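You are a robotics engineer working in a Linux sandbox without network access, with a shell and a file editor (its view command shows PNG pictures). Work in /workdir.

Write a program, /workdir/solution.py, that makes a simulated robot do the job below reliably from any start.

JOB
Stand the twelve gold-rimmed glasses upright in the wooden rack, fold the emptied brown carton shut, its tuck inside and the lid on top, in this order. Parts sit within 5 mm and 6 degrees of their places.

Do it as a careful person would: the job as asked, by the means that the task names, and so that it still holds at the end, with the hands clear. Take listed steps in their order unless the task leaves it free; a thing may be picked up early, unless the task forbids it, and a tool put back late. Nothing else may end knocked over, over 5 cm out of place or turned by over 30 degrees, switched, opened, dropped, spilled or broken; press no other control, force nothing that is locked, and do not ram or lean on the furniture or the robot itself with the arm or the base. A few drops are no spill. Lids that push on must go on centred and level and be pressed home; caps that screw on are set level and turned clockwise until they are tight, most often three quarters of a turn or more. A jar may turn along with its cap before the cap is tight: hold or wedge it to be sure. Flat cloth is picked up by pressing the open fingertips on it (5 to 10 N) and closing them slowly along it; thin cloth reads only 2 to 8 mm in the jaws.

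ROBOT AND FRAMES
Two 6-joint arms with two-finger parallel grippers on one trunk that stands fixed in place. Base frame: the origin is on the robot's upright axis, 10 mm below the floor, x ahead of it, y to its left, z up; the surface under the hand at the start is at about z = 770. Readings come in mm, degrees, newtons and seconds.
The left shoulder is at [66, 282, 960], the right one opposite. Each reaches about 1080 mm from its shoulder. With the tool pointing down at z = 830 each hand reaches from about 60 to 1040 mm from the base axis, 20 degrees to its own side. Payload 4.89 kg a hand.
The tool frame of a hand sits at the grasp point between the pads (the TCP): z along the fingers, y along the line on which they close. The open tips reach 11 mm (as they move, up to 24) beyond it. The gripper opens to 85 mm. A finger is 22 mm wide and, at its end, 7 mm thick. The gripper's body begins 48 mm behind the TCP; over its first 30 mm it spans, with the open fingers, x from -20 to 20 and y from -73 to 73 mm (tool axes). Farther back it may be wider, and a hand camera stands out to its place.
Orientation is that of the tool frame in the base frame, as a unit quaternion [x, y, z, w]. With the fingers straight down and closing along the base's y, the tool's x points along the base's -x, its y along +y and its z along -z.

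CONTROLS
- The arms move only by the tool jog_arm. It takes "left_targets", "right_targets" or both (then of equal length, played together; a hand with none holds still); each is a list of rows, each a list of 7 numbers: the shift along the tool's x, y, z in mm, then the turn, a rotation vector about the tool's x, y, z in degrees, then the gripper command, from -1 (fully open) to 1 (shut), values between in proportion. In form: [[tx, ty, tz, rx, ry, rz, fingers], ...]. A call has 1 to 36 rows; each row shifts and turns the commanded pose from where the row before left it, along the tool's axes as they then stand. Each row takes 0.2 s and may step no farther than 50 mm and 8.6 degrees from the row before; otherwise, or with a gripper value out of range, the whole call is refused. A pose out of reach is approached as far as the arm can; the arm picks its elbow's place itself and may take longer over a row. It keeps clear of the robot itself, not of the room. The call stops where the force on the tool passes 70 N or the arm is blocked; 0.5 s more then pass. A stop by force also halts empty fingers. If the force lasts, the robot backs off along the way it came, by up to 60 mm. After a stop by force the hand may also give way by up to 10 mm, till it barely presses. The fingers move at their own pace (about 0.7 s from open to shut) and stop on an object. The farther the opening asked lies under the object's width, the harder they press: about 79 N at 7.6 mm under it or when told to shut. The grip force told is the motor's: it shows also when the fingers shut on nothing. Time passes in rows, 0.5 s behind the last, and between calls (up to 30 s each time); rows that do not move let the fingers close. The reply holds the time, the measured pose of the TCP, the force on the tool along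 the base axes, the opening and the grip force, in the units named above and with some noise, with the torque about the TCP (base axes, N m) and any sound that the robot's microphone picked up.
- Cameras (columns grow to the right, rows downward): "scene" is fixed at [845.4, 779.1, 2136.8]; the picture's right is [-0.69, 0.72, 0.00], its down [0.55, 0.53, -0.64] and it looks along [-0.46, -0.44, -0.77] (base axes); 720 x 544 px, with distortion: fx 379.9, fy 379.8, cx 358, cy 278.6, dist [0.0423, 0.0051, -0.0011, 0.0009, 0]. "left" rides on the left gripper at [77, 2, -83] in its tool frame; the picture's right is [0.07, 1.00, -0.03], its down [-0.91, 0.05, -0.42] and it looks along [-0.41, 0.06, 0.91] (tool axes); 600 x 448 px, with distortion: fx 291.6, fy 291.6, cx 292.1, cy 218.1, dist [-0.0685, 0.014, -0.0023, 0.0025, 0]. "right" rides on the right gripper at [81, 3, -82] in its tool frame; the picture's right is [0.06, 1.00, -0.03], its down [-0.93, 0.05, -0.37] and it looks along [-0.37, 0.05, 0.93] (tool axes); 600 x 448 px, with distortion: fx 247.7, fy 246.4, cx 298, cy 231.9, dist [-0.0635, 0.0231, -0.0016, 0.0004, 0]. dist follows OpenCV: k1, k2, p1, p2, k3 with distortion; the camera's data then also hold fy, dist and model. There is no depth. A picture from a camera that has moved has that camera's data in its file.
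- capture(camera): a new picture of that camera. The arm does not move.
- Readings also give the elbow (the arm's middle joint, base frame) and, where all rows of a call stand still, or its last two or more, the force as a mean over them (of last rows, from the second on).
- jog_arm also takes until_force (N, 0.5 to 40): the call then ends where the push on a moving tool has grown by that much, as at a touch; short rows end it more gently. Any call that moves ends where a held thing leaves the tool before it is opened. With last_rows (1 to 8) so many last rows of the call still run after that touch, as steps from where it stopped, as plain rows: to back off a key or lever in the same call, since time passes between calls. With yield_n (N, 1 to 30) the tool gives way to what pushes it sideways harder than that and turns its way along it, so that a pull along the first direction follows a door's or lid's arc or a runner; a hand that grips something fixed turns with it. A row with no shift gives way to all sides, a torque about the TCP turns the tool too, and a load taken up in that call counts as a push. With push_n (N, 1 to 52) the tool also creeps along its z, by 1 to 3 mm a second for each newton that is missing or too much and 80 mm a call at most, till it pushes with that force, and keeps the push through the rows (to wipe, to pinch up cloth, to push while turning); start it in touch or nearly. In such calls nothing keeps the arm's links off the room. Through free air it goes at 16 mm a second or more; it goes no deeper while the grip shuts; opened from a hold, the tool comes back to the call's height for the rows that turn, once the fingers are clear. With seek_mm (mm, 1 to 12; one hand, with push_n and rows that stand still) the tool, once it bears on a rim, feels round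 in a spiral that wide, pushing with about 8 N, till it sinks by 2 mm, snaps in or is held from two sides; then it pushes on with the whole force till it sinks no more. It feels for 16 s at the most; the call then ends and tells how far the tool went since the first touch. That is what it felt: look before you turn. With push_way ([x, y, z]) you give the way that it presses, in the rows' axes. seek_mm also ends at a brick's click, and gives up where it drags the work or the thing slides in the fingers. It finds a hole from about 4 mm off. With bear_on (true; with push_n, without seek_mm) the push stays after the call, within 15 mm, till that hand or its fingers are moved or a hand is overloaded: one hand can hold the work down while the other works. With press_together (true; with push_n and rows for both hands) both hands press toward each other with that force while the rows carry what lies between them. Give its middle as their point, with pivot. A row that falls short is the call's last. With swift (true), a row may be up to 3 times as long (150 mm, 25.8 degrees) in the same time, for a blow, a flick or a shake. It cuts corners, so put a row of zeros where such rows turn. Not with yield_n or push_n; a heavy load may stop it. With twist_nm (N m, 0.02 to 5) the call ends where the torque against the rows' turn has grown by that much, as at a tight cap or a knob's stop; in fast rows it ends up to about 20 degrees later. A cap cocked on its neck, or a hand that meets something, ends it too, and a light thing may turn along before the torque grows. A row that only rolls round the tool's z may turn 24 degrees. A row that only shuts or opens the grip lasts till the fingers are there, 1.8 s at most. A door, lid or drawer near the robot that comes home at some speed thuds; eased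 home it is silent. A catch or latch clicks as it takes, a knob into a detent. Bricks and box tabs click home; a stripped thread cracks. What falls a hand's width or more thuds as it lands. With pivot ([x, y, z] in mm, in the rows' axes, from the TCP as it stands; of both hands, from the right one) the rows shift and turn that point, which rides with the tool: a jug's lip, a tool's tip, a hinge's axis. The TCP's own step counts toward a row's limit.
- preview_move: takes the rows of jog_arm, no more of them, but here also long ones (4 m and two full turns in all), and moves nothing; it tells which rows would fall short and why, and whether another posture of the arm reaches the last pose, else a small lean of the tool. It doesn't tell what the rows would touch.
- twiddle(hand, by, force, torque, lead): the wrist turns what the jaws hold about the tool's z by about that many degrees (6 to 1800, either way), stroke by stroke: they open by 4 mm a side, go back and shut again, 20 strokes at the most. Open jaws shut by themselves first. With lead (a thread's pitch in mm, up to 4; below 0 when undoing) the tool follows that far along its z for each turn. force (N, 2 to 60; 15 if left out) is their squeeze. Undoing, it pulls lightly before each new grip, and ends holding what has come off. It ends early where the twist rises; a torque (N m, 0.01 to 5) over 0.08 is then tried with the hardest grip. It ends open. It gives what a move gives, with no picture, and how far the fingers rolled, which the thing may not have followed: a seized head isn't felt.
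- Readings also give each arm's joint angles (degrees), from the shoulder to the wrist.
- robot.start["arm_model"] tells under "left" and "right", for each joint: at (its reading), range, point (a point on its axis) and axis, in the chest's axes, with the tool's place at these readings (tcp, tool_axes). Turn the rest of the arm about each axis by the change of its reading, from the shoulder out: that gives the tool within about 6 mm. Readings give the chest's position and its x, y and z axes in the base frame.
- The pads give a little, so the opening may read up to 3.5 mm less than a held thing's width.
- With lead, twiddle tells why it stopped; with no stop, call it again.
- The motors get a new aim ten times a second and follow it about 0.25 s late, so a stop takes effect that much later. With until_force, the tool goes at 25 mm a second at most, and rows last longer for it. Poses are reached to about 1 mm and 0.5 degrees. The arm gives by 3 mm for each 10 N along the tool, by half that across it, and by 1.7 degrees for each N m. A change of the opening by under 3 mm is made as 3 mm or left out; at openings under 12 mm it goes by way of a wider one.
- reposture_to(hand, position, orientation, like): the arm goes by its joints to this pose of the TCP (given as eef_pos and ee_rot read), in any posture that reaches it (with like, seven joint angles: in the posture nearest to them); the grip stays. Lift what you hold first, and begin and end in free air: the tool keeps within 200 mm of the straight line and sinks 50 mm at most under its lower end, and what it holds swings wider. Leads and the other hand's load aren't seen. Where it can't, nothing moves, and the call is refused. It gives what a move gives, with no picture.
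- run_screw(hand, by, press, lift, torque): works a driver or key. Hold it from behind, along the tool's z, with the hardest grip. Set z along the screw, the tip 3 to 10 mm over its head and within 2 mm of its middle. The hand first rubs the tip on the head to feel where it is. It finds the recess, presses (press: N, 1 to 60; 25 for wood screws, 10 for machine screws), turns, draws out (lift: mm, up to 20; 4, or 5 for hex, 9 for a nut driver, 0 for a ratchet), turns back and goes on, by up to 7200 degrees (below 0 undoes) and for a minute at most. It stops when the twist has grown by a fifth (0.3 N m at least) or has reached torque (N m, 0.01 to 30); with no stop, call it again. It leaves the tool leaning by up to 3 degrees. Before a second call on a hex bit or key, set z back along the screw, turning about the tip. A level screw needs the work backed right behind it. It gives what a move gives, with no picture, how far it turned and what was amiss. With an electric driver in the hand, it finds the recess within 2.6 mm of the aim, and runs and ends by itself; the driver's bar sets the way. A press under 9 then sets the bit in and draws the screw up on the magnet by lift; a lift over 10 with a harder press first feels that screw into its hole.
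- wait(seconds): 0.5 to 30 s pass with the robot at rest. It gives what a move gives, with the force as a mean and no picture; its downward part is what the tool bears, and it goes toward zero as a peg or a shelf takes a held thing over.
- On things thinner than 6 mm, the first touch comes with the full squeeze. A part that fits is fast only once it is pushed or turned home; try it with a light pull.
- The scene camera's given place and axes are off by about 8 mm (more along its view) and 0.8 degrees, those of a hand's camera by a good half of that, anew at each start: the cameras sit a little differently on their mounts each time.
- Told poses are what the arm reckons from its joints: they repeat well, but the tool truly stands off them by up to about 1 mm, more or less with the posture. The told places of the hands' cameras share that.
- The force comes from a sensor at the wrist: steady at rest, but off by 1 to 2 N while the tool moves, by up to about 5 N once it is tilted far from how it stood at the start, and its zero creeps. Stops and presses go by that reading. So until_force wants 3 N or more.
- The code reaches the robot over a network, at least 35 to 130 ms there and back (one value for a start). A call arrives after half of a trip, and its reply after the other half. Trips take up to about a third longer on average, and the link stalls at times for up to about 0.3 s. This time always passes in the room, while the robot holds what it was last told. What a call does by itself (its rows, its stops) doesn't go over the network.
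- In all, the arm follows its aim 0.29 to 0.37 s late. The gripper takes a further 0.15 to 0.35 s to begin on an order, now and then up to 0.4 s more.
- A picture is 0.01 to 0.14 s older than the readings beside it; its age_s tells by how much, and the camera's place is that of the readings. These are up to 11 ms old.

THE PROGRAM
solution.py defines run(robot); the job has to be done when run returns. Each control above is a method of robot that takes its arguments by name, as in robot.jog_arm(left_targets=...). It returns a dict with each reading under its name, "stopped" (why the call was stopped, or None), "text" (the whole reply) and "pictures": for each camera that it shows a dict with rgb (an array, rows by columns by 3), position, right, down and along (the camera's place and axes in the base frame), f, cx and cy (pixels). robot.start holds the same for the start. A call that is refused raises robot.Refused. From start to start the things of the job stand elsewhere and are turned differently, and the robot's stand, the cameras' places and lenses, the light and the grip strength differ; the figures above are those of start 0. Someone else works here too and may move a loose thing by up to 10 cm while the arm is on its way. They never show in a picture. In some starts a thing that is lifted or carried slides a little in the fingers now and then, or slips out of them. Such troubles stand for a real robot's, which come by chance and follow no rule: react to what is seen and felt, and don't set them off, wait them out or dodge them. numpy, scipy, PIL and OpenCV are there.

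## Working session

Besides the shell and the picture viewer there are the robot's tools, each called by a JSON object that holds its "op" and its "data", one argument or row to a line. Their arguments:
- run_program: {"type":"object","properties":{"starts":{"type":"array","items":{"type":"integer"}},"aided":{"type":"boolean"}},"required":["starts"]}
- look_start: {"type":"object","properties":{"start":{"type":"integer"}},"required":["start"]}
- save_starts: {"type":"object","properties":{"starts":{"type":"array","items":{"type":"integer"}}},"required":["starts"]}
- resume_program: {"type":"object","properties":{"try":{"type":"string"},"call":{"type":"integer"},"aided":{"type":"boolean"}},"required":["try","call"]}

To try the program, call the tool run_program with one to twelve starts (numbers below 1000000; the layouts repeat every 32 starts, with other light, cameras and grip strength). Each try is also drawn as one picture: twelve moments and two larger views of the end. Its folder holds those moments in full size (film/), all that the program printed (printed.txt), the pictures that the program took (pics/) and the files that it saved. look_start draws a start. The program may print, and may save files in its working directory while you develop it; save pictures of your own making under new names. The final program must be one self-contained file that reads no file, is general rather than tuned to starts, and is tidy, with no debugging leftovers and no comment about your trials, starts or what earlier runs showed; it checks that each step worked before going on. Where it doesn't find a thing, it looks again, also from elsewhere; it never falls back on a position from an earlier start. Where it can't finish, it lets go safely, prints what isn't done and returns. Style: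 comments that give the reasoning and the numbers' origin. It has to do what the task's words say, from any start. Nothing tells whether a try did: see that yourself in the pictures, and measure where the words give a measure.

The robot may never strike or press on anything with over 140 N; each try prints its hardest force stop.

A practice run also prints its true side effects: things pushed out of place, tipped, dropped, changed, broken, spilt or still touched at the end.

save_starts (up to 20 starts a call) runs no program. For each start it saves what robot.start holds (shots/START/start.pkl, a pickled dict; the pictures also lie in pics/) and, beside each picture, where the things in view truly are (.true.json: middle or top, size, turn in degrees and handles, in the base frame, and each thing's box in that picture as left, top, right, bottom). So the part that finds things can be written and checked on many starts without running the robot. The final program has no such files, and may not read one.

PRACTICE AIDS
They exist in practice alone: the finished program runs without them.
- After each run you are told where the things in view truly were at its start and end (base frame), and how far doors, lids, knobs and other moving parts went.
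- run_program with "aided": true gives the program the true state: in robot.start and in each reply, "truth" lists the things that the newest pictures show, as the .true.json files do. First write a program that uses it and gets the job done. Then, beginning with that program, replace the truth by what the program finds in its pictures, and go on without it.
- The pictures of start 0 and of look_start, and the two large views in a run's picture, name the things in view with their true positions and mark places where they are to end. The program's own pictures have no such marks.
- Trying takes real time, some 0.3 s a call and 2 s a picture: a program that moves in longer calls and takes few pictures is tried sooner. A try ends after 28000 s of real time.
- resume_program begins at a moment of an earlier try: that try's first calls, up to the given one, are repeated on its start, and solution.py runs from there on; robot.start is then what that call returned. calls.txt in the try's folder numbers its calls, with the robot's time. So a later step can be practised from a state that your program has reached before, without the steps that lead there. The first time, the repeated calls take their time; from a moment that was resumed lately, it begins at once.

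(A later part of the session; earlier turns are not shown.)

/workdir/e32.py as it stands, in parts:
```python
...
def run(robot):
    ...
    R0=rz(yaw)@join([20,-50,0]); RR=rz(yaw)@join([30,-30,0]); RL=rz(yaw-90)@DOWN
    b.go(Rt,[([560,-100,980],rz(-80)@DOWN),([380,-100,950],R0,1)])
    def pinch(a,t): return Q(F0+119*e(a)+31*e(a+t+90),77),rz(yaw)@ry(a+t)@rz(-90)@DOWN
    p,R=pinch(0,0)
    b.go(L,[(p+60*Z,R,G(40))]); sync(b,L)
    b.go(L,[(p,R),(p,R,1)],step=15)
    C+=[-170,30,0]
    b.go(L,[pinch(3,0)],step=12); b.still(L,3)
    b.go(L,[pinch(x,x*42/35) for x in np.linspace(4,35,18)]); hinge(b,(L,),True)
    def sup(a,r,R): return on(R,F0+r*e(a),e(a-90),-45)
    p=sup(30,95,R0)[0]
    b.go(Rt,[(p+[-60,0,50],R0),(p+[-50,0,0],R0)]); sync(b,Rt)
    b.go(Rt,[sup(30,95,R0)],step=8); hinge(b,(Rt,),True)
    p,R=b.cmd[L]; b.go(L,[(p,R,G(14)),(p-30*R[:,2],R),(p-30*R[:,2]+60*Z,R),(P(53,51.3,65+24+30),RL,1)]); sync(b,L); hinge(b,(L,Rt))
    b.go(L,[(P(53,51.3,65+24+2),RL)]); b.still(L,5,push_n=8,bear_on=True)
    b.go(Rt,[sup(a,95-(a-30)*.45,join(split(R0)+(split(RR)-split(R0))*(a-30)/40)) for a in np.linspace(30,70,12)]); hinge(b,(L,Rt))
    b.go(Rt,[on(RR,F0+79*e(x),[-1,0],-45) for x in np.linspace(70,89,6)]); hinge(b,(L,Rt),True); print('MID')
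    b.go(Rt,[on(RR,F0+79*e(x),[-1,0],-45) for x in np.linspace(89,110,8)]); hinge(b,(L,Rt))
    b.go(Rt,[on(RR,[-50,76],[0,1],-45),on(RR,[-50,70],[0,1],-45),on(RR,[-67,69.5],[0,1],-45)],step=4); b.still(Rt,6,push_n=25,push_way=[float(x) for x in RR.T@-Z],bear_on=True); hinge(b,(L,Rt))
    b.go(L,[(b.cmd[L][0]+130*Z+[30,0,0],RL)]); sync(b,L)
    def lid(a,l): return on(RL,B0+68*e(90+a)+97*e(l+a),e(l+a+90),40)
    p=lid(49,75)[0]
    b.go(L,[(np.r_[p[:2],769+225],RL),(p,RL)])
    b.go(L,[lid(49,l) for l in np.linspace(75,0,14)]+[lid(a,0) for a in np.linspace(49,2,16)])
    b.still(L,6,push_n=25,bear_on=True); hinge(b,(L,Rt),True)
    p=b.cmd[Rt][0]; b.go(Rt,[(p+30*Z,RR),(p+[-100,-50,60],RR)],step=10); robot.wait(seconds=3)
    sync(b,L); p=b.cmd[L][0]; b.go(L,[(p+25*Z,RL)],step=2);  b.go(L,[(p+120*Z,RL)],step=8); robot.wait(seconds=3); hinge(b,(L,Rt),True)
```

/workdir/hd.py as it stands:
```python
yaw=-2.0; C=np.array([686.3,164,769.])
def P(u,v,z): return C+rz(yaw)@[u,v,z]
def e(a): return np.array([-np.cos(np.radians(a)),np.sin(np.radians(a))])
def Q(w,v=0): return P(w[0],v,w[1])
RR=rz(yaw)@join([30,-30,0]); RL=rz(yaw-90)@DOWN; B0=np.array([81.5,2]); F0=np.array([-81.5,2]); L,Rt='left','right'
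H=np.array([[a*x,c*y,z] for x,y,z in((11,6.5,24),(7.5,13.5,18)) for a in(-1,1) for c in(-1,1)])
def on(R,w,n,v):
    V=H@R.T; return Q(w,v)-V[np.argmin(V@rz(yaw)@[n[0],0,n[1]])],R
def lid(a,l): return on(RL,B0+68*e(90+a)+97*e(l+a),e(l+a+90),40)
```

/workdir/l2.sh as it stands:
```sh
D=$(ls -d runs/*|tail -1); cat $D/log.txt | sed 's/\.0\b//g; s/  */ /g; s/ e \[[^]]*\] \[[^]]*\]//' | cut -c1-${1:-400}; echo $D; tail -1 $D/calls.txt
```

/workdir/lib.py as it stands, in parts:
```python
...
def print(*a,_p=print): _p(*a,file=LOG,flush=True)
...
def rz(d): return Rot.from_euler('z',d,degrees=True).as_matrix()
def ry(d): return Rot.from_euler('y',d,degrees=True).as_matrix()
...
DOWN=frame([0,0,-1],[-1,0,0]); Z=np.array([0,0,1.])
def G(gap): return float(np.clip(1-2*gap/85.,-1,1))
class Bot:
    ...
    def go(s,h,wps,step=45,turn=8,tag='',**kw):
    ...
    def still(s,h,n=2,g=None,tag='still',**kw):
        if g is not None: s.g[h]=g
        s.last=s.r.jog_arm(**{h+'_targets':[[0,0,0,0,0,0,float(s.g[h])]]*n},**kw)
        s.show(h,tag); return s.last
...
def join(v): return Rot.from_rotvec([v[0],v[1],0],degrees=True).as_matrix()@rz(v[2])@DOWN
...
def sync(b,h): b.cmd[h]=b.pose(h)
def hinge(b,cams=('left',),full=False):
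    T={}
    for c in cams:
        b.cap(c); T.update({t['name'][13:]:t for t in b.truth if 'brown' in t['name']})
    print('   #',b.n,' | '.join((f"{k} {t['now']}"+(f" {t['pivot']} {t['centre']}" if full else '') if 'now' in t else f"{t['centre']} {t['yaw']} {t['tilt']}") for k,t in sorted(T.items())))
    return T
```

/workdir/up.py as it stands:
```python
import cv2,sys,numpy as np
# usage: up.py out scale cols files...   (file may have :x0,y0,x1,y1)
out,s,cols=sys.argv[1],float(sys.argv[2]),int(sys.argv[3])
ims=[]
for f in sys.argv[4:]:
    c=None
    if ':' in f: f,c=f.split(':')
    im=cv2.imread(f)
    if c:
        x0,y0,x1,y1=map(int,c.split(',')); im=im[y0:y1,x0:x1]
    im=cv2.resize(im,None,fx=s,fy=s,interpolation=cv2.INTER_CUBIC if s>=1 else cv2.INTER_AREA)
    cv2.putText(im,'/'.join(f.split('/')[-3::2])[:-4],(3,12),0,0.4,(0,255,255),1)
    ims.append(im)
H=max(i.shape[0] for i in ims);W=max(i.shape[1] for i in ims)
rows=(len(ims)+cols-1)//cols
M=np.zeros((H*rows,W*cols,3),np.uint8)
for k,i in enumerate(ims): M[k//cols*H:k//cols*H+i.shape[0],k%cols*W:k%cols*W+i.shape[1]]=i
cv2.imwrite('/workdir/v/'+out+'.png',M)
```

{"op": "resume_program", "data": {
  "try": "runs/019_start0",
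  "call": 261,
  "aided": true
}}

```text
start 0: the program ran to its end; ended at 596 s after 41 calls; force stops 0; side effects: none; picture: runs/048_start0/film.png
truly, at the start (base frame, mm): wooden glass rack middle [694.0, -105.0, 778.0], turned -74.0 degrees; gold-rimmed shot glass middle [853.0, 236.0, 803.0], turned -93.0 degrees; gold-rimmed shot glass middle [850.0, 185.0, 803.0], turned -93.0 degrees; gold-rimmed shot glass middle [848.0, 134.0, 803.0], turned -93.0 degrees; gold-rimmed shot glass middle [845.0, 82.0, 803.0], turned -93.0 degrees; gold-rimmed shot glass middle [800.0, 239.0, 803.0], turned -93.0 degrees; gold-rimmed shot glass middle [798.0, 188.0, 803.0], turned -93.0 degrees; gold-rimmed shot glass middle [795.0, 136.0, 803.0], turned -93.0 degrees; gold-rimmed shot glass middle [792.0, 85.0, 803.0], turned -93.0 degrees; gold-rimmed shot glass middle [748.0, 242.0, 803.0], turned -93.0 degrees; gold-rimmed shot glass middle [745.0, 190.0, 803.0], turned -93.0 degrees; gold-rimmed shot glass middle [742.0, 139.0, 803.0], turned -93.0 degrees; gold-rimmed shot glass middle [739.0, 88.0, 803.0], turned -93.0 degrees; brown carton middle [796.0, 162.0, 802.0], turned -93.0 degrees; kitchen scale tare button middle [664.0, 374.0, 789.0], slid to -0.0 (shut 0.0, open 2.0); brown carton slotted tuck middle [604.0, 172.0, 782.0], turned to 40.0 degrees (shut 0.0, open 80.0)
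truly, at the end (base frame, mm): wooden glass rack middle [694.0, -106.0, 778.0], turned -74.0 degrees; gold-rimmed shot glass middle [687.0, -76.0, 809.0], turned -94.0 degrees; gold-rimmed shot glass middle [719.0, -196.0, 809.0], turned 65.0 degrees; gold-rimmed shot glass middle [645.0, -153.0, 809.0], turned -94.0 degrees; gold-rimmed shot glass middle [660.0, -212.0, 809.0], turned 70.0 degrees; gold-rimmed shot glass middle [702.0, -136.0, 809.0], turned 63.0 degrees; gold-rimmed shot glass middle [625.0, -93.0, 809.0], turned -94.0 degrees; gold-rimmed shot glass middle [780.0, -178.0, 809.0], turned 64.0 degrees; gold-rimmed shot glass middle [726.0, 0.0, 809.0], turned -94.0 degrees; gold-rimmed shot glass middle [611.0, -34.0, 809.0], turned -94.0 degrees; gold-rimmed shot glass middle [763.0, -118.0, 809.0], turned 65.0 degrees; gold-rimmed shot glass middle [666.0, -17.0, 809.0], turned -94.0 degrees; gold-rimmed shot glass middle [745.0, -58.0, 809.0], turned 68.0 degrees; brown carton middle [638.0, 178.0, 802.0], turned -90.0 degrees; brown carton slotted tuck middle [455.0, 177.0, 810.0], turned to 7.2 degrees (shut 0.0, open 80.0); brown carton top flap middle [470.0, 177.0, 787.0], turned to 53.8 degrees (shut 0.0, open 100.0)
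truly, parts that move: kitchen scale tare button slides from 0 (shut) to 2 (open) mm: -0 at the start, -0 to -0 on the way, -0 at the end; brown carton slotted tuck turns from 0 (shut) to 80 (open) degrees: 40 at the start, 0.9 to 40.1 on the way, 7.2 at the end; brown carton front wall turns from 0 (shut) to 90 (open) degrees: 90 at the start, 53.4 to 90 on the way, 90 at the end; brown carton lid turns from 0 (shut) to 100 (open) degrees: 60 at the start, 60 to 60.7 on the way, 60.7 at the end; brown carton back wall turns from 0 (shut) to 90 (open) degrees: 40.1 at the start, 40.1 to 41.4 on the way, 41.4 at the end; brown carton top flap turns from 0 (shut) to 100 (open) degrees: 87.1 at the start, -0 to 91.2 on the way, 53.8 at the end
```

```bash
cd /workdir && sh l2.sh 260
```

```text
go r t 522.3 [379.3 -98.9 950.2] F [-1.1, -2.3, 0.1] gap 0 62.7 
go l t 525.5 [598. 229. 861.6] F [0.6, 0.7, -0.2] gap 39.9 0 
go l t 528.5 [598.3 228.9 803.3] F [1, 1, 2.3] gap 1.5 71.6 
go l t 532.3 [428.9 258.4 808.6] F [0.5, 0.4, -0.5] gap 1.5 71.7 
still l t 533.7 [429.2 258.4 808.5] F [0.43, 0.35, -0.34] gap 1.5 72 
go l t 538.1 [486.6 256.7 860.2] F [9.3, -1.2, 45.5] gap 1.9 71.4 
 # 1 [625, 176, 801] -91 1 | slotted tuck 24.6 [455, 179, 847] [464, 179, 852] | top flap 89.3 [494, 178, 813] [474, 179, 830]
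go r t 540.6 [386.2 126.3 822.2] F [-1.6, -2.4, 0.4] gap 0 62.7 
go r t 542.9 [437.1 125.2 822.6] F [-1.6, -2.3, 0] gap 0 63.8 
 # 2 [624, 176, 802] -91 1 | slotted tuck 25.1 [454, 179, 848] [463, 179, 852] | top flap 89.7 [493, 178, 813] [474, 179, 830]
go l t 547.3 [680.1 226. 888.5] F [-0.2, 0.6, -0.2] gap 0 62.1 
 # 4 [637, 177, 802] -89 0 | slotted tuck 7.1 | top flap 88.2
go l t 548.5 [681.3 227.3 859.6] F [0.7, 0.6, 0] gap 0 62.8 
still l t 550.4 [681.7 226.9 855.9] F [-0.53, 0.74, 5.62] gap 0 69 {'left_still pressing with': 8}
go r t 553.6 [497.1 119.3 852.9] F [-0.8, -2.6, -0.4] gap 0 63.6 {'left_still pressing with': 8}
 # 6 [638, 177, 801] -89 0 | slotted tuck 7.1 | top flap 88
go r t 556 [521. 130.3 865. ] F [-1.2, -2.8, -0.6] gap 0 62.9 {'left_still pressing with': 8}
 # 8 [638, 178, 801] -89 0 | slotted tuck 7.1 [538, 177, 888] [548, 177, 888] | top flap 87.9 [545, 177, 835] [542, 177, 861]
MID
go r t 558.7 [549.4 129.3 860.2] F [-1.2, -2.5, -0.1] gap 0 63.1 {'left_still pressing with': 8, 'heard': 'thud'}
 # 10 [638, 178, 801] -89 0 | slotted tuck 7.1 | top flap 32.5
go r t 562.5 [556.5 126.5 864.6] F [-0.4, -3, -0.2] gap 0 63.4 {'left_still pressing with': 8, 'heard': 'thud'}
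still r t 564.5 [557.3 126.5 861.8] F [0, -4.15, 18.04] gap 0 63.3 {'left_still pressing with': 8, 'right_still pressing with': 25}
 # 12 [638, 178, 801] -89 0 | slotted tuck 7.1 | top flap -0
go l t 567.1 [711.2 226.1 982. ] F [0.2, 0.4, -0.2] gap 0 61.8 {'right_still pressing with': 25}
go l t 568.9 [827.7 204.6 915. ] F [0.3, 0.2, 0] gap 0 62.4 {'right_still pressing with': 25}
go l t 575.7 [621.1 229.5 866.6] F [0.7, 0.5, 0] gap 0 62.2 {'right_still pressing with': 25}
still l t 577.7 [621. 229.2 855.1] F [-3.07, 0.62, 14.39] gap 0 69.1 {'left_still pressing with': 25, 'right_still pressing with': 25}
 # 14 [637, 178, 801] -90 0 | slotted tuck 7.1 [593, 178, 846] [594, 178, 836] | top flap -0 [542, 178, 834] [567, 178, 840]
go r t 581.8 [455.1 76.2 909. ] F [-0.2, -2.4, -0.1] gap 0 62.9 {'left_still pressing with': 25}
go l t 589 [620.8 229.3 869.2] F [0.6, 0.6, -0.6] gap 0 62.4 
go l t 592.2 [621.9 229. 963.7] F [0.3, 0.3, -0.7] gap 0 62 
 # 16 [638, 178, 802] -90 0 | slotted tuck 7.2 [448, 177, 802] [455, 177, 810] | top flap 53.8 [491, 177, 771] [470, 177, 787]
runs/048_start0
302 596.1 s capture
```

```bash
cd /workdir && awk '$2>=553 && $2<=559' runs/048_start0/calls.txt; cat > e33.py <<'E'
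yaw=1.; C=np.array([638,163,769.])
def run(robot):
    b=Bot(robot); b.g={L:1,Rt:1}
    RR=rz(yaw)@join([30,-30,0]); RL=rz(yaw-90)@DOWN
    b.go(Rt,[on(RR,F0+79*e(88),[-1,0],-35)],step=3)
    p=b.cmd[L][0]
    b.go(L,[(p+80*Z,RL),(P(-76,77,121+24+10),RL,G(16))]); sync(b,L); hinge(b,(L,),True)
    for z in (112,104,96): b.go(L,[(P(-76,77,z+24),RL)],step=3); hinge(b,(L,),True)
    b.still(L,1,G(TG)); hinge(b,(L,),True); b.still(L,1,G(22))
    b.go(L,[(P(-76,77,160),RL),(P(53,51.3,160),RL,1),(P(53,51.3,65+24+2),RL)]); b.still(L,5,push_n=8,bear_on=True); hinge(b,(L,Rt),True)
    b.go(Rt,[on(RR,F0+79*e(x),[-1,0],-35) for x in np.linspace(89,110,8)]); hinge(b,(L,Rt))
    b.go(Rt,[on(RR,[-50,76],[0,1],-35),on(RR,[-50,70],[0,1],-35),on(RR,[-64,69.5],[0,1],-35)],step=4); b.still(Rt,6,push_n=25,push_way=[float(x) for x in RR.T@-Z],bear_on=True); hinge(b,(L,Rt),True)
    b.go(L,[(b.cmd[L][0]+130*Z+[30,0,0],RL)]); sync(b,L)
    def lid(a,l): return on(RL,B0+68*e(90+a)+97*e(l+a),e(l+a+90),40)
    p=lid(49,75)[0]
    b.go(L,[(np.r_[p[:2],769+225],RL),(p,RL)])
    b.go(L,[lid(49,l) for l in np.linspace(75,0,14)]+[lid(a,0) for a in np.linspace(49,2,16)])
    b.still(L,16,push_n=50,bear_on=True); hinge(b,(L,Rt),True)
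    p=b.cmd[Rt][0]; b.go(Rt,[(p+30*Z,RR),(p+[-100,-50,60],RR)],step=10); robot.wait(seconds=3)
    sync(b,L); p=b.cmd[L][0]; b.go(L,[(p+35*Z,RL)],step=2);  b.go(L,[(p+120*Z,RL)],step=8); robot.wait(seconds=3); hinge(b,(L,Rt),True)
TG=12
E
cat lib.py hd.py e33.py > solution.py
```

```text
277 553.6 s jog_arm
278 553.7 s capture
279 553.8 s capture
280 556.0 s jog_arm
281 556.1 s capture
282 556.3 s capture
283 558.7 s jog_arm
284 558.8 s capture
285 558.9 s capture
```

{"op": "resume_program", "data": {
  "try": "runs/048_start0",
  "call": 280,
  "aided": true
}}

```text
start 0: the program ran to its end; ended at 615 s after 36 calls; force stops 1, the hardest at 106 N; side effects: none; picture: runs/049_start0/film.png
truly, at the start (base frame, mm): wooden glass rack middle [694.0, -105.0, 778.0], turned -74.0 degrees; gold-rimmed shot glass middle [853.0, 236.0, 803.0], turned -93.0 degrees; gold-rimmed shot glass middle [850.0, 185.0, 803.0], turned -93.0 degrees; gold-rimmed shot glass middle [848.0, 134.0, 803.0], turned -93.0 degrees; gold-rimmed shot glass middle [845.0, 82.0, 803.0], turned -93.0 degrees; gold-rimmed shot glass middle [800.0, 239.0, 803.0], turned -93.0 degrees; gold-rimmed shot glass middle [798.0, 188.0, 803.0], turned -93.0 degrees; gold-rimmed shot glass middle [795.0, 136.0, 803.0], turned -93.0 degrees; gold-rimmed shot glass middle [792.0, 85.0, 803.0], turned -93.0 degrees; gold-rimmed shot glass middle [748.0, 242.0, 803.0], turned -93.0 degrees; gold-rimmed shot glass middle [745.0, 190.0, 803.0], turned -93.0 degrees; gold-rimmed shot glass middle [742.0, 139.0, 803.0], turned -93.0 degrees; gold-rimmed shot glass middle [739.0, 88.0, 803.0], turned -93.0 degrees; brown carton middle [796.0, 162.0, 802.0], turned -93.0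 degrees; kitchen scale tare button middle [664.0, 374.0, 789.0], slid to -0.0 (shut 0.0, open 2.0); brown carton slotted tuck middle [604.0, 172.0, 782.0], turned to 40.0 degrees (shut 0.0, open 80.0)
truly, at the end (base frame, mm): wooden glass rack middle [694.0, -106.0, 778.0], turned -74.0 degrees; gold-rimmed shot glass middle [687.0, -76.0, 809.0], turned -94.0 degrees; gold-rimmed shot glass middle [719.0, -196.0, 809.0], turned 65.0 degrees; gold-rimmed shot glass middle [645.0, -153.0, 809.0], turned -94.0 degrees; gold-rimmed shot glass middle [660.0, -212.0, 809.0], turned 70.0 degrees; gold-rimmed shot glass middle [702.0, -136.0, 809.0], turned 63.0 degrees; gold-rimmed shot glass middle [625.0, -93.0, 809.0], turned -94.0 degrees; gold-rimmed shot glass middle [780.0, -178.0, 809.0], turned 64.0 degrees; gold-rimmed shot glass middle [726.0, 0.0, 809.0], turned -94.0 degrees; gold-rimmed shot glass middle [611.0, -34.0, 809.0], turned -94.0 degrees; gold-rimmed shot glass middle [763.0, -118.0, 809.0], turned 65.0 degrees; gold-rimmed shot glass middle [666.0, -17.0, 809.0], turned -94.0 degrees; gold-rimmed shot glass middle [745.0, -58.0, 809.0], turned 68.0 degrees; brown carton middle [748.0, 194.0, 802.0], turned -78.0 degrees; brown carton front wall middle [636.0, 170.0, 771.0], turned to 90.0 degrees (shut 0.0, open 90.0); brown carton slotted tuck middle [558.0, 154.0, 782.0], turned to 30.9 degrees (shut 0.0, open 80.0)
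truly, parts that move: kitchen scale tare button slides from 0 (shut) to 2 (open) mm: -0 at the start, -0 to -0 on the way, -0 at the end; brown carton slotted tuck turns from 0 (shut) to 80 (open) degrees: 40 at the start, 0.9 to 40.1 on the way, 30.9 at the end; brown carton top flap turns from 0 (shut) to 100 (open) degrees: 88.1 at the start, 81.6 to 91.2 on the way, 87.4 at the end; brown carton front wall turns from 0 (shut) to 90 (open) degrees: 63.2 at the start, 63.2 to 90 on the way, 90 at the end
```

```bash
cd /workdir && sh l2.sh 200 | grep -E "#|heard|still l|still r"
```

```text
 # 1 [697, 184, 802] -83 0 | slotted tuck 25.9 [544, 166, 865] [554, 167, 866] | top flap 88.5 [575, 170, 822] [560, 168, 843]
 # 2 [697, 184, 802] -83 0 | slotted tuck 25.9 [544, 166, 865] [554, 167, 866] | top flap 88.4 [576, 170, 822] [560, 168, 843]
 # 3 [697, 184, 802] -83 0 | slotted tuck 25.9 [544, 166, 865] [554, 167, 866] | top flap 88.3 [575, 170, 822] [560, 168, 843]
 # 4 [699, 185, 802] -83 0 | slotted tuck 29.8 [545, 166, 863] [555, 167, 865] | top flap 88.2 [577, 170, 821] [561, 168, 842]
still l t 566.7 [560.5 238.5 889.8] F [0.28, 0.27, 0.26] gap 12.2 0 
 # 5 [699, 184, 802] -83 0 | slotted tuck 30.4 [545, 166, 863] [555, 167, 864] | top flap 88 [577, 170, 821] [561, 168, 842]
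still l t 568.2 [560.5 238.5 889.8] F [0.26, 0.3, 0.24] gap 22 0.1 
still l t 572 [690.1 214.5 844. ] F [0.61, 0.63, -0.04] gap 0 63.5 
 # 7 [699, 184, 802] -83 0 | slotted tuck 30.4 [545, 166, 863] [555, 167, 864] | top flap 87.7 [577, 170, 821] [561, 168, 842]
 # 9 [720, 189, 802] -81 0 | slotted tuck 30.4 | top flap 87.6
still r t 580.4 [571.7 118.6 829.1] F [-0.42, -2.83, 0.26] gap 0 63.5 {'right_still pressing with': 25}
 # 11 [734, 190, 802] -79 0 | slotted tuck 30.5 [566, 156, 848] [575, 158, 851] | top flap 87.4 [604, 164, 813] [585, 160, 830]
still l t 594.7 [635. 213.1 808.3] F [-2.24, 1.09, 17.09] gap 0 62.7 {'right_still pressing with': 25}
 # 13 [746, 194, 801] -78 0 | slotted tuck 30.5 [567, 155, 831] [577, 157, 835] | top flap 81.6 [610, 164, 800] [589, 160, 815]
 # 15 [748, 194, 802] -78 0 | front wall 90 [668, 177, 771] [636, 170, 771] | slotted tuck 30.9 [552, 153, 773] [558, 154, 782]
```

```bash
cd /workdir && cat > e34.py <<'E'
yaw=1.; C=np.array([638,163,769.])
def run(robot):
    b=Bot(robot); b.g={L:1,Rt:1}
    RR=rz(yaw)@join([30,-30,0]); RL=rz(yaw-90)@DOWN; R0=rz(yaw)@join([20,-50,0]); RV=rz(yaw)@join([15,0,0])
    b.go(L,[(P(53,51.3,160),RL,1),(P(53,51.3,65+24+2),RL)]); b.still(L,5,push_n=10,bear_on=True)
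    F1=F0+[-66,0]
    b.go(Rt,[on(RV,[-215,32],[-1,0],-77)]); sync(b,Rt)
    b.go(Rt,[on(RV,w,[-1,0],-77) for w in ([-215,25],[-180,35],[-155,46])],step=5); hinge(b,(Rt,),True)
    b.go(Rt,[on(RV,w,[-1,0],-77) for w in ([-175,50],[-175,90],[-135,90],[-135,60],[-128,52],[-118,44],[-118,36])],step=4); hinge(b,(Rt,),True)
    b.go(Rt,[on(RV,w,[-1,0],-77) for w in ([-118,100],[-230,100])],step=10); hinge(b,(Rt,),True)
E
cat lib.py hd.py e34.py > solution.py
```

```text
(no output)
```

{"op": "resume_program", "data": {
  "try": "runs/048_start0",
  "call": 302,
  "aided": true
}}

```text
start 0: the program ran to its end; ended at 620 s after 10 calls; force stops 0; side effects: none; picture: runs/050_start0/film.png
truly, at the start (base frame, mm): wooden glass rack middle [694.0, -105.0, 778.0], turned -74.0 degrees; gold-rimmed shot glass middle [853.0, 236.0, 803.0], turned -93.0 degrees; gold-rimmed shot glass middle [850.0, 185.0, 803.0], turned -93.0 degrees; gold-rimmed shot glass middle [848.0, 134.0, 803.0], turned -93.0 degrees; gold-rimmed shot glass middle [845.0, 82.0, 803.0], turned -93.0 degrees; gold-rimmed shot glass middle [800.0, 239.0, 803.0], turned -93.0 degrees; gold-rimmed shot glass middle [798.0, 188.0, 803.0], turned -93.0 degrees; gold-rimmed shot glass middle [795.0, 136.0, 803.0], turned -93.0 degrees; gold-rimmed shot glass middle [792.0, 85.0, 803.0], turned -93.0 degrees; gold-rimmed shot glass middle [748.0, 242.0, 803.0], turned -93.0 degrees; gold-rimmed shot glass middle [745.0, 190.0, 803.0], turned -93.0 degrees; gold-rimmed shot glass middle [742.0, 139.0, 803.0], turned -93.0 degrees; gold-rimmed shot glass middle [739.0, 88.0, 803.0], turned -93.0 degrees; brown carton middle [796.0, 162.0, 802.0], turned -93.0 degrees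; kitchen scale tare button middle [664.0, 374.0, 789.0], slid to -0.0 (shut 0.0, open 2.0); brown carton slotted tuck middle [604.0, 172.0, 782.0], turned to 40.0 degrees (shut 0.0, open 80.0)
truly, at the end (base frame, mm): wooden glass rack middle [694.0, -106.0, 778.0], turned -74.0 degrees; gold-rimmed shot glass middle [687.0, -76.0, 809.0], turned -94.0 degrees; gold-rimmed shot glass middle [719.0, -196.0, 809.0], turned 65.0 degrees; gold-rimmed shot glass middle [645.0, -153.0, 809.0], turned -94.0 degrees; gold-rimmed shot glass middle [660.0, -212.0, 809.0], turned 70.0 degrees; gold-rimmed shot glass middle [702.0, -136.0, 809.0], turned 63.0 degrees; gold-rimmed shot glass middle [625.0, -93.0, 809.0], turned -94.0 degrees; gold-rimmed shot glass middle [780.0, -178.0, 809.0], turned 64.0 degrees; gold-rimmed shot glass middle [726.0, 0.0, 809.0], turned -94.0 degrees; gold-rimmed shot glass middle [611.0, -34.0, 809.0], turned -94.0 degrees; gold-rimmed shot glass middle [763.0, -118.0, 809.0], turned 65.0 degrees; gold-rimmed shot glass middle [666.0, -17.0, 809.0], turned -94.0 degrees; gold-rimmed shot glass middle [745.0, -58.0, 809.0], turned 68.0 degrees; brown carton middle [733.0, 192.0, 802.0], turned -81.0 degrees; brown carton front wall middle [620.0, 173.0, 771.0], turned to 90.0 degrees (shut 0.0, open 90.0); brown carton top flap middle [562.0, 164.0, 772.0], turned to 88.1 degrees (shut 0.0, open 100.0)
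truly, parts that move: kitchen scale tare button slides from 0 (shut) to 2 (open) mm: -0 at the start, -0 to -0 on the way, -0 at the end; brown carton slotted tuck turns from 0 (shut) to 80 (open) degrees: 40 at the start, 25.9 to 40 on the way, 26 at the end; brown carton top flap turns from 0 (shut) to 100 (open) degrees: 88.7 at the start, 88 to 88.7 on the way, 88.1 at the end; brown carton front wall turns from 0 (shut) to 90 (open) degrees: 90 at the start, 90 to 90 on the way, 90 at the end
```

```bash
cd /workdir && sh l2.sh 200
```

```text
go l t 596.6 [690.9 215.7 860.7] F [0.3, 0.6, -0.3] gap 0 62.8 
still l t 598.5 [690.1 215.3 839.8] F [0.56, 0.5, -0.16] gap 0 63.7 {'left_still pressing with': 10}
go r t 600.2 [413.2 69. 822.6] F [0.5, -1.8, -0.4] gap 0 63.2 {'left_still pressing with': 10}
go r t 604.3 [473.9 71.3 836.5] F [0.3, -2, -0.8] gap 0 63.3 {'left_still pressing with': 10}
 # 1 [733, 192, 802] -81 0 | front wall 90 [653, 178, 771] [620, 173, 771] | slotted tuck 26 [536, 159, 772] [541, 160, 781]
go r t 615 [510.1 71.6 826.6] F [0.5, -1.9, -0.4] gap 0 63.2 {'left_still pressing with': 10}
 # 2 [733, 192, 802] -81 0 | front wall 90 [653, 178, 771] [620, 173, 771] | slotted tuck 26 [536, 159, 772] [541, 160, 781]
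go r t 619.7 [398.8 69.1 890.5] F [0.6, -2.2, -0.8] gap 0 62.7 {'left_still pressing with': 10}
 # 3 [733, 192, 802] -81 0 | front wall 90 [653, 178, 771] [620, 173, 771] | top flap 88.1 [588, 168, 771] [562, 164, 772]
runs/050_start0
312 619.9 s capture
```

```bash
cd /workdir && cat > e34.py <<'E'
def run(robot):
    global C,yaw
    b=Bot(robot); b.g={L:1,Rt:1}
    p,R=b.cmd[L]; b.go(L,[(p+25*Z,R)],step=3); b.go(L,[(p+120*Z,R)])
    t=hinge(b,(L,Rt),True)['']; yaw=t['yaw']+91.3; C=np.r_[t['centre'][:2],769]+rz(yaw)@[.8,-15,0]
    RR=rz(yaw)@join([30,-30,0]); RL=rz(yaw-90)@DOWN; R0=rz(yaw)@join([20,-50,0]); RV=rz(yaw)@join([15,0,0])
    b.go(L,[(P(53,51.3,160),RL,1),(P(53,51.3,65+24+2),RL)]); b.still(L,5,push_n=10,bear_on=True)
    b.go(Rt,[on(RV,[-225,90],[-1,0],-77)]); sync(b,Rt)
    b.go(Rt,[on(RV,w,[-1,0],-77) for w in ([-215,25],[-180,35],[-157,46])],step=5); hinge(b,(Rt,),True)
    b.go(Rt,[on(RV,w,[-1,0],-77) for w in ([-163,50],[-163,90],[-140,90],[-140,60],[-142,45],[-140,38])],step=4); hinge(b,(Rt,),True)
    b.go(Rt,[on(RV,w,[-1,0],-77) for w in ([-130,100],[-230,100])],step=10); hinge(b,(Rt,),True)
E
cat lib.py hd.py e34.py > solution.py
```

```text
(no output)
```

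{"op": "resume_program", "data": {
  "try": "runs/031_start0",
  "call": 376,
  "aided": true
}}

```text
start 0: the program ran to its end; ended at 723 s after 13 calls; force stops 1, the hardest at 70 N; side effects: dozen carton lid is still touched; picture: runs/051_start0/film.png
truly, at the start (base frame, mm): wooden glass rack middle [694.0, -105.0, 778.0], turned -74.0 degrees; gold-rimmed shot glass middle [853.0, 236.0, 803.0], turned -93.0 degrees; gold-rimmed shot glass middle [850.0, 185.0, 803.0], turned -93.0 degrees; gold-rimmed shot glass middle [848.0, 134.0, 803.0], turned -93.0 degrees; gold-rimmed shot glass middle [845.0, 82.0, 803.0], turned -93.0 degrees; gold-rimmed shot glass middle [800.0, 239.0, 803.0], turned -93.0 degrees; gold-rimmed shot glass middle [798.0, 188.0, 803.0], turned -93.0 degrees; gold-rimmed shot glass middle [795.0, 136.0, 803.0], turned -93.0 degrees; gold-rimmed shot glass middle [792.0, 85.0, 803.0], turned -93.0 degrees; gold-rimmed shot glass middle [748.0, 242.0, 803.0], turned -93.0 degrees; gold-rimmed shot glass middle [745.0, 190.0, 803.0], turned -93.0 degrees; gold-rimmed shot glass middle [742.0, 139.0, 803.0], turned -93.0 degrees; gold-rimmed shot glass middle [739.0, 88.0, 803.0], turned -93.0 degrees; brown carton middle [796.0, 162.0, 802.0], turned -93.0 degrees; kitchen scale tare button middle [664.0, 374.0, 789.0], slid to -0.0 (shut 0.0, open 2.0); brown carton slotted tuck middle [604.0, 172.0, 782.0], turned to 40.0 degrees (shut 0.0, open 80.0)
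truly, at the end (base frame, mm): wooden glass rack middle [694.0, -106.0, 778.0], turned -74.0 degrees; gold-rimmed shot glass middle [687.0, -76.0, 809.0], turned -94.0 degrees; gold-rimmed shot glass middle [719.0, -196.0, 809.0], turned 65.0 degrees; gold-rimmed shot glass middle [645.0, -153.0, 809.0], turned -94.0 degrees; gold-rimmed shot glass middle [659.0, -212.0, 809.0], turned 70.0 degrees; gold-rimmed shot glass middle [702.0, -136.0, 809.0], turned 63.0 degrees; gold-rimmed shot glass middle [625.0, -93.0, 809.0], turned -94.0 degrees; gold-rimmed shot glass middle [780.0, -178.0, 809.0], turned 64.0 degrees; gold-rimmed shot glass middle [726.0, 0.0, 809.0], turned -94.0 degrees; gold-rimmed shot glass middle [611.0, -34.0, 809.0], turned -94.0 degrees; gold-rimmed shot glass middle [763.0, -118.0, 809.0], turned 65.0 degrees; gold-rimmed shot glass middle [666.0, -17.0, 809.0], turned -94.0 degrees; gold-rimmed shot glass middle [745.0, -58.0, 809.0], turned 68.0 degrees; brown carton middle [689.0, 168.0, 802.0], turned -88.0 degrees; brown carton lid middle [708.0, 169.0, 840.0], turned to -0.0 degrees (shut 0.0, open 100.0); brown carton back wall middle [771.0, 171.0, 806.0], turned to -0.0 degrees (shut 0.0, open 90.0)
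truly, parts that move: kitchen scale tare button slides from 0 (shut) to 2 (open) mm: -0 at the start, -0 to -0 on the way, -0 at the end; brown carton slotted tuck turns from 0 (shut) to 80 (open) degrees: 40 at the start, 0.4 to 40 on the way, 0.4 at the end; brown carton lid turns from 0 (shut) to 100 (open) degrees: -0 at the start, -0 to -0 on the way, -0 at the end; brown carton top flap turns from 0 (shut) to 100 (open) degrees: -0 at the start, -0 to 53.9 on the way, 53.9 at the end; brown carton back wall turns from 0 (shut) to 90 (open) degrees: 5 at the start, 0 to 5 on the way, -0 at the end
```

```bash
cd /workdir && sh l2.sh 200
```

```text
go l t 697.7 [670.1 217.9 872.9] F [1.4, 0.2, -0.6] gap 0 62.7 
go l t 699.2 [671.2 218.1 967.8] F [0.8, 0.4, -0.9] gap 0 62.9 
 # 2 [688, 168, 802] -88 0 | lid 0 [798, 173, 833] [741, 170, 859] | slotted tuck 0.4 [498, 160, 803] [504, 160, 811]
go l t 701.2 [736.3 206.9 863.6] F [0.4, 0.7, 0.7] gap 0 63.2 stopped in row 4 (left hand): the force on the tool passed its limit at 70 N (the readings are from after the stop); the commanded pose is
still l t 703 [736.6 207. 863.3] F [-1.2, 1.04, 9.1] gap 0 68.7 {'stops so far': '1, the hardest at 70 N'}
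go r t 704.8 [458.4 62.5 883.9] F [0.8, -1.8, -0.2] gap 0 62.7 {'stops so far': '1, the hardest at 70 N'}
go r t 711.2 [526.1 66.1 839.1] F [-0.5, -1.6, -0.1] gap 0 62.2 {'stops so far': '1, the hardest at 70 N'}
 # 3 [689, 168, 802] -88 0 | back wall -0 [770, 171, 771] [770, 171, 806] | lid -0 [770, 171, 840] [708, 169, 840]
go r t 718.6 [543. 66.4 832.3] F [0.1, -1.9, 0.1] gap 0 62.5 {'stops so far': '1, the hardest at 70 N'}
 # 4 [689, 168, 802] -88 0 | back wall -0 [771, 171, 771] [771, 171, 806] | lid -0 [771, 171, 840] [708, 169, 840]
go r t 722.9 [453.3 61.2 894.4] F [0.3, -1.9, -0.4] gap 0 62.5 {'stops so far': '1, the hardest at 70 N'}
 # 5 [689, 168, 802] -88 0 | back wall -0 [771, 171, 771] [771, 171, 806] | lid -0 [771, 171, 840] [708, 169, 840]
runs/051_start0
389 723.0 s capture
```

```bash
cd /workdir && cat > e35.py <<'E'
yaw=2.5; C=np.array([690,153,769.])
def run(robot):
    b=Bot(robot); b.g={L:1,Rt:1}
    RR=rz(yaw)@join([30,-30,0]); RL=rz(yaw-90)@DOWN; R0=rz(yaw)@join([20,-50,0]); RV=rz(yaw)@join([15,0,0])
    p,R=b.cmd[L]; b.go(L,[(p+25*Z,R)],step=3); b.go(L,[(p+120*Z,R),(P(-70,50,200),RL),(P(-70,50,115),RL),(P(0,50,115),RL),(P(70,50,150),RL),(P(165,50,160),RL),(P(53,51.3,130),RL)],step=15)
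    hinge(b,(L,Rt),True)
    b.go(L,[(P(53,51.3,65+24-3),RL)],step=4,until_force=5); b.still(L,5,push_n=10,bear_on=True)
    b.go(Rt,[on(R0,[-230,60],[0,1],-45)]); sync(b,Rt)
    b.go(Rt,[on(R0,w,[0,1],-45) for w in ([-230,4],[-200,4])],step=8); hinge(b,(Rt,),True)
    b.go(Rt,[on(R0,w,[0,1],-45) for w in ([-185,8],[-170,25],[-150,40])],step=4); hinge(b,(Rt,),True)
    b.go(Rt,[on(R0,[-110,55],[-1,0],-45),on(RR,[-95,60],[-1,0],-45)],step=4); hinge(b,(L,Rt),True)
    b.go(Rt,[on(RR,[-85,62],[-1,0],-45),on(RR,[-80,78],[-1,0],-45)],step=3); hinge(b,(L,Rt),True)
    b.go(Rt,[on(RR,[-50,76],[0,1],-35),on(RR,[-50,70],[0,1],-35),on(RR,[-64,69.5],[0,1],-35)],step=4); b.still(Rt,6,push_n=25,push_way=[float(x) for x in RR.T@-Z],bear_on=True); hinge(b,(L,Rt),True)
    b.go(L,[(b.cmd[L][0]+130*Z+[30,0,0],RL)]); sync(b,L);  hinge(b,(L,Rt),True)
E
cat lib.py hd.py e35.py > solution.py; python3 up.py a 0.8 3 runs/051_start0/pics/*right.png
```

```text
(no output)
```

View /workdir/v/a.png

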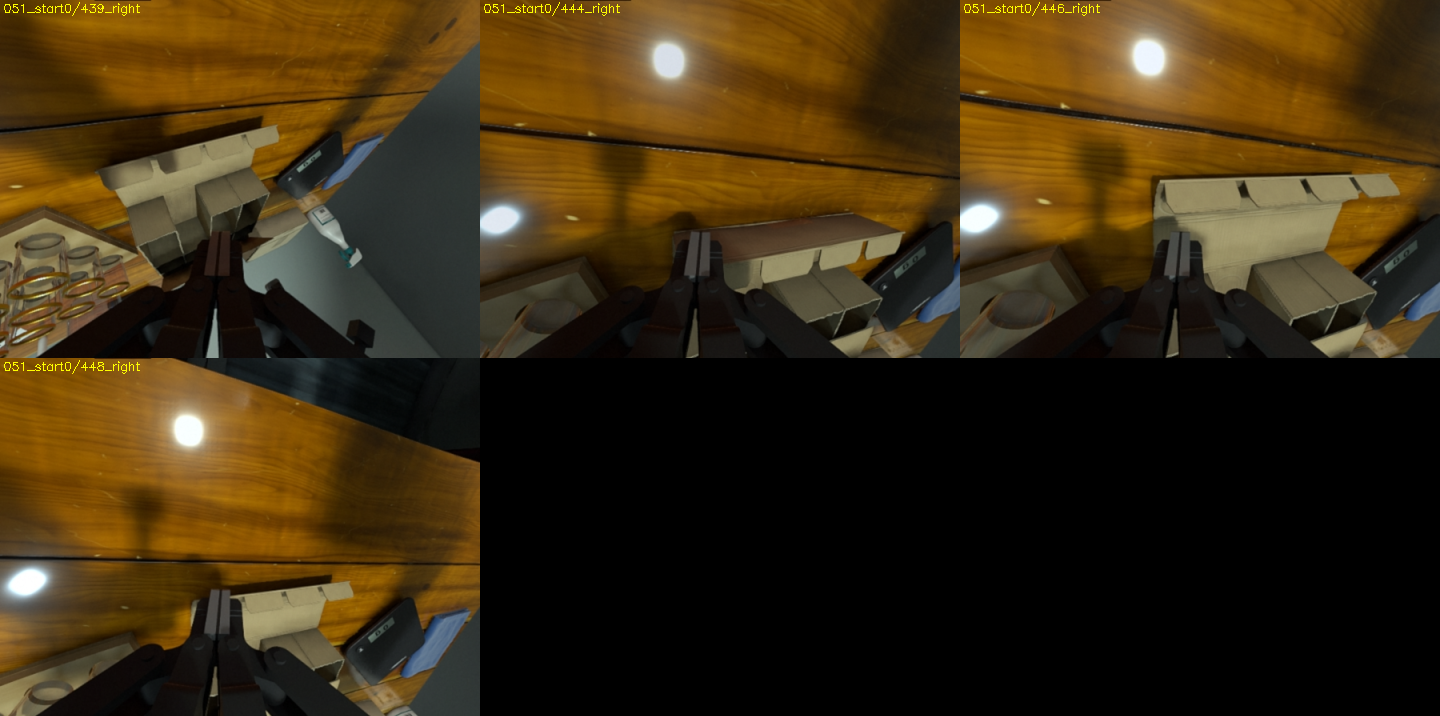

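```bash
cd /workdir && python3 - <<'E'
s=open('e32.py').read()
s=s.replace("def pinch(a,t): return Q(F0+119*e(a)+31*e(a+t+90),77),rz(yaw)@ry(a+t)@rz(-90)@DOWN","def pinch(a,t,f=0): return Q(F0+66*e(a)+53*e(a+f)+31*e(a+f+t+90),85),rz(yaw)@ry(a+f+t)@rz(-90)@DOWN")
s=s.replace("[pinch(x,x*42/35) for x in np.linspace(4,35,18)]","[pinch(x,x*36/49,-x*9/49) for x in np.linspace(4,49,18)]")
s=s.replace("sup(30,","sup(41,").replace("95-(a-30)*.45","95-(a-41)*.6").replace("(a-30)/40","(a-41)/29").replace("linspace(30,70","linspace(41,70")
s=s.replace("(p,R,G(14)),(p-30*R[:,2],R),(p-30*R[:,2]+60*Z,R)","(p,R,G(14)),(p-30*R[:,2],R),(p-30*R[:,2]+80*Z,R),(P(-20,51.3,200),RL)")
open('e32.py','w').write(s)
E
cat lib.py hd.py e32.py > solution.py
```

```text
(no output)
```

{"op": "resume_program", "data": {
  "try": "runs/019_start0",
  "call": 261,
  "aided": true
}}

```text
start 0: the program ran to its end; ended at 598 s after 41 calls; force stops 0; side effects: none; picture: runs/052_start0/film.png
truly, at the start (base frame, mm): wooden glass rack middle [694.0, -105.0, 778.0], turned -74.0 degrees; gold-rimmed shot glass middle [853.0, 236.0, 803.0], turned -93.0 degrees; gold-rimmed shot glass middle [850.0, 185.0, 803.0], turned -93.0 degrees; gold-rimmed shot glass middle [848.0, 134.0, 803.0], turned -93.0 degrees; gold-rimmed shot glass middle [845.0, 82.0, 803.0], turned -93.0 degrees; gold-rimmed shot glass middle [800.0, 239.0, 803.0], turned -93.0 degrees; gold-rimmed shot glass middle [798.0, 188.0, 803.0], turned -93.0 degrees; gold-rimmed shot glass middle [795.0, 136.0, 803.0], turned -93.0 degrees; gold-rimmed shot glass middle [792.0, 85.0, 803.0], turned -93.0 degrees; gold-rimmed shot glass middle [748.0, 242.0, 803.0], turned -93.0 degrees; gold-rimmed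 shot glass middle [745.0, 190.0, 803.0], turned -93.0 degrees; gold-rimmed shot glass middle [742.0, 139.0, 803.0], turned -93.0 degrees; gold-rimmed shot glass middle [739.0, 88.0, 803.0], turned -93.0 degrees; brown carton middle [796.0, 162.0, 802.0], turned -93.0 degrees; kitchen scale tare button middle [664.0, 374.0, 789.0], slid to -0.0 (shut 0.0, open 2.0); brown carton slotted tuck middle [604.0, 172.0, 782.0], turned to 40.0 degrees (shut 0.0, open 80.0)
truly, at the end (base frame, mm): wooden glass rack middle [694.0, -105.0, 778.0], turned -74.0 degrees; gold-rimmed shot glass middle [687.0, -76.0, 809.0], turned -94.0 degrees; gold-rimmed shot glass middle [719.0, -196.0, 809.0], turned 65.0 degrees; gold-rimmed shot glass middle [645.0, -153.0, 809.0], turned -94.0 degrees; gold-rimmed shot glass middle [660.0, -212.0, 809.0], turned 70.0 degrees; gold-rimmed shot glass middle [702.0, -136.0, 809.0], turned 63.0 degrees; gold-rimmed shot glass middle [625.0, -93.0, 809.0], turned -94.0 degrees; gold-rimmed shot glass middle [780.0, -178.0, 809.0], turned 64.0 degrees; gold-rimmed shot glass middle [726.0, 0.0, 809.0], turned -94.0 degrees; gold-rimmed shot glass middle [611.0, -34.0, 809.0], turned -94.0 degrees; gold-rimmed shot glass middle [763.0, -118.0, 809.0], turned 65.0 degrees; gold-rimmed shot glass middle [666.0, -17.0, 809.0], turned -94.0 degrees; gold-rimmed shot glass middle [745.0, -58.0, 809.0], turned 68.0 degrees; brown carton middle [642.0, 177.0, 802.0], turned -91.0 degrees; brown carton slotted tuck middle [457.0, 179.0, 811.0], turned to -9.9 degrees (shut 0.0, open 80.0); brown carton top flap middle [474.0, 179.0, 787.0], turned to 54.6 degrees (shut 0.0, open 100.0)
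truly, parts that move: kitchen scale tare button slides from 0 (shut) to 2 (open) mm: -0 at the start, -0 to -0 on the way, -0 at the end; brown carton slotted tuck turns from 0 (shut) to 80 (open) degrees: 40 at the start, -10 to 40.1 on the way, -9.9 at the end; brown carton top flap turns from 0 (shut) to 100 (open) degrees: 88.1 at the start, -0 to 91.2 on the way, 54.6 at the end; brown carton front wall turns from 0 (shut) to 90 (open) degrees: -0 at the start, -0 to 90 on the way, 90 at the end; brown carton lid turns from 0 (shut) to 100 (open) degrees: 60.8 at the start, 60.8 to 60.8 on the way, 60.8 at the end
```

```bash
cd /workdir && sh l2.sh 220 | grep -E "#|heard|still l|still r"
```

```text
still l t 533.7 [429.2 265.8 807.7] F [0.72, 0.52, -0.24] gap 1.5 71.9 
 # 1 [622, 175, 802] -91 1 | slotted tuck 25.7 [459, 179, 857] [469, 178, 859] | top flap 85.7 [494, 178, 817] [477, 178, 837]
 # 2 [622, 175, 802] -91 1 | slotted tuck 25.8 [459, 178, 857] [469, 178, 859] | top flap 85.7 [494, 178, 817] [477, 178, 837]
 # 4 [640, 176, 802] -90 0 | slotted tuck -10 | top flap 81.9
still l t 551.5 [680.9 227.3 856.6] F [-0.4, 0.84, 6.43] gap 0 68.6 {'left_still pressing with': 8}
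 # 6 [641, 176, 802] -90 0 | slotted tuck -9.9 | top flap 81.7
 # 8 [641, 176, 802] -90 0 | slotted tuck -9.9 [541, 177, 888] [550, 177, 890] | top flap 81.7 [545, 177, 835] [543, 177, 861]
go r t 559.7 [549.1 129.5 860.3] F [-1, -2.4, 0.1] gap 0 63.1 {'left_still pressing with': 8, 'heard': 'thud'}
 # 10 [641, 176, 802] -90 0 | front wall -0 | top flap 37.2
go r t 563.5 [556. 126.2 863.9] F [-0.8, -2.6, 0.1] gap 0 63.5 {'left_still pressing with': 8, 'heard': 'thud'}
still r t 565.5 [556.2 126.1 861.7] F [-0.64, -5.56, 18.39] gap 0 62.4 {'left_still pressing with': 8, 'right_still pressing with': 25}
 # 12 [641, 176, 802] -90 0 | slotted tuck -9.9 | top flap -0
still l t 578.8 [621.5 228.7 855.6] F [-3.71, 1.42, 15.12] gap 0 69 {'left_still pressing with': 25, 'right_still pressing with': 25}
 # 14 [642, 176, 801] -91 0 | slotted tuck -9.9 [595, 177, 847] [599, 177, 838] | top flap -0 [544, 177, 834] [569, 177, 841]
 # 16 [642, 177, 802] -91 0 | slotted tuck -9.9 [452, 179, 802] [457, 179, 811] | top flap 54.6 [495, 178, 771] [474, 179, 787]
```

```bash
cd /workdir && python3 - <<'E'
s=open('e32.py').read()
s=s.replace("(p-30*R[:,2],R),(p-30*R[:,2]+80*Z,R)","(p-60*R[:,2],R),(p-60*R[:,2]+80*Z,R)")
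s=s.replace("sync(b,L); hinge(b,(L,Rt))\n","sync(b,L); t=hinge(b,(L,Rt))['']; C[0]=t['centre'][0]+.5\n",1)
s=s.replace("-x*9/49)","0*x)").replace("x*36/49","x*33/44").replace("linspace(4,49,18)","linspace(4,44,18)")
s=s.replace("print('MID')","""print('MID')
    b.go(L,[(b.cmd[L][0]+80*Z,RL),(P(-82,77,121+24+10),RL,G(18))]); sync(b,L); T=hinge(b,(L,),True); t=np.array(T['slotted tuck']['pivot'])+[6,64,24]
    for z in (-8,-16,-26): b.go(L,[(t+z*Z,RL)],step=3); hinge(b,(L,),True)
    b.still(L,1,G(12)); hinge(b,(L,),True); b.still(L,1,G(22))
    b.go(L,[(t+50*Z,RL),(P(53,51.3,160),RL,1)]); t=hinge(b,(L,Rt),True)['']; C[0]=t['centre'][0]+.5
    b.go(L,[(P(53,51.3,65+24+2),RL)]); b.still(L,5,push_n=8,bear_on=True); b.go(Rt,[on(RR,F0+79*e(x),[-1,0],-45) for x in np.linspace(75,89,6)],step=5)""")
open('e32.py','w').write(s)
E
cat lib.py hd.py e32.py > solution.py
```

```text
(no output)
```

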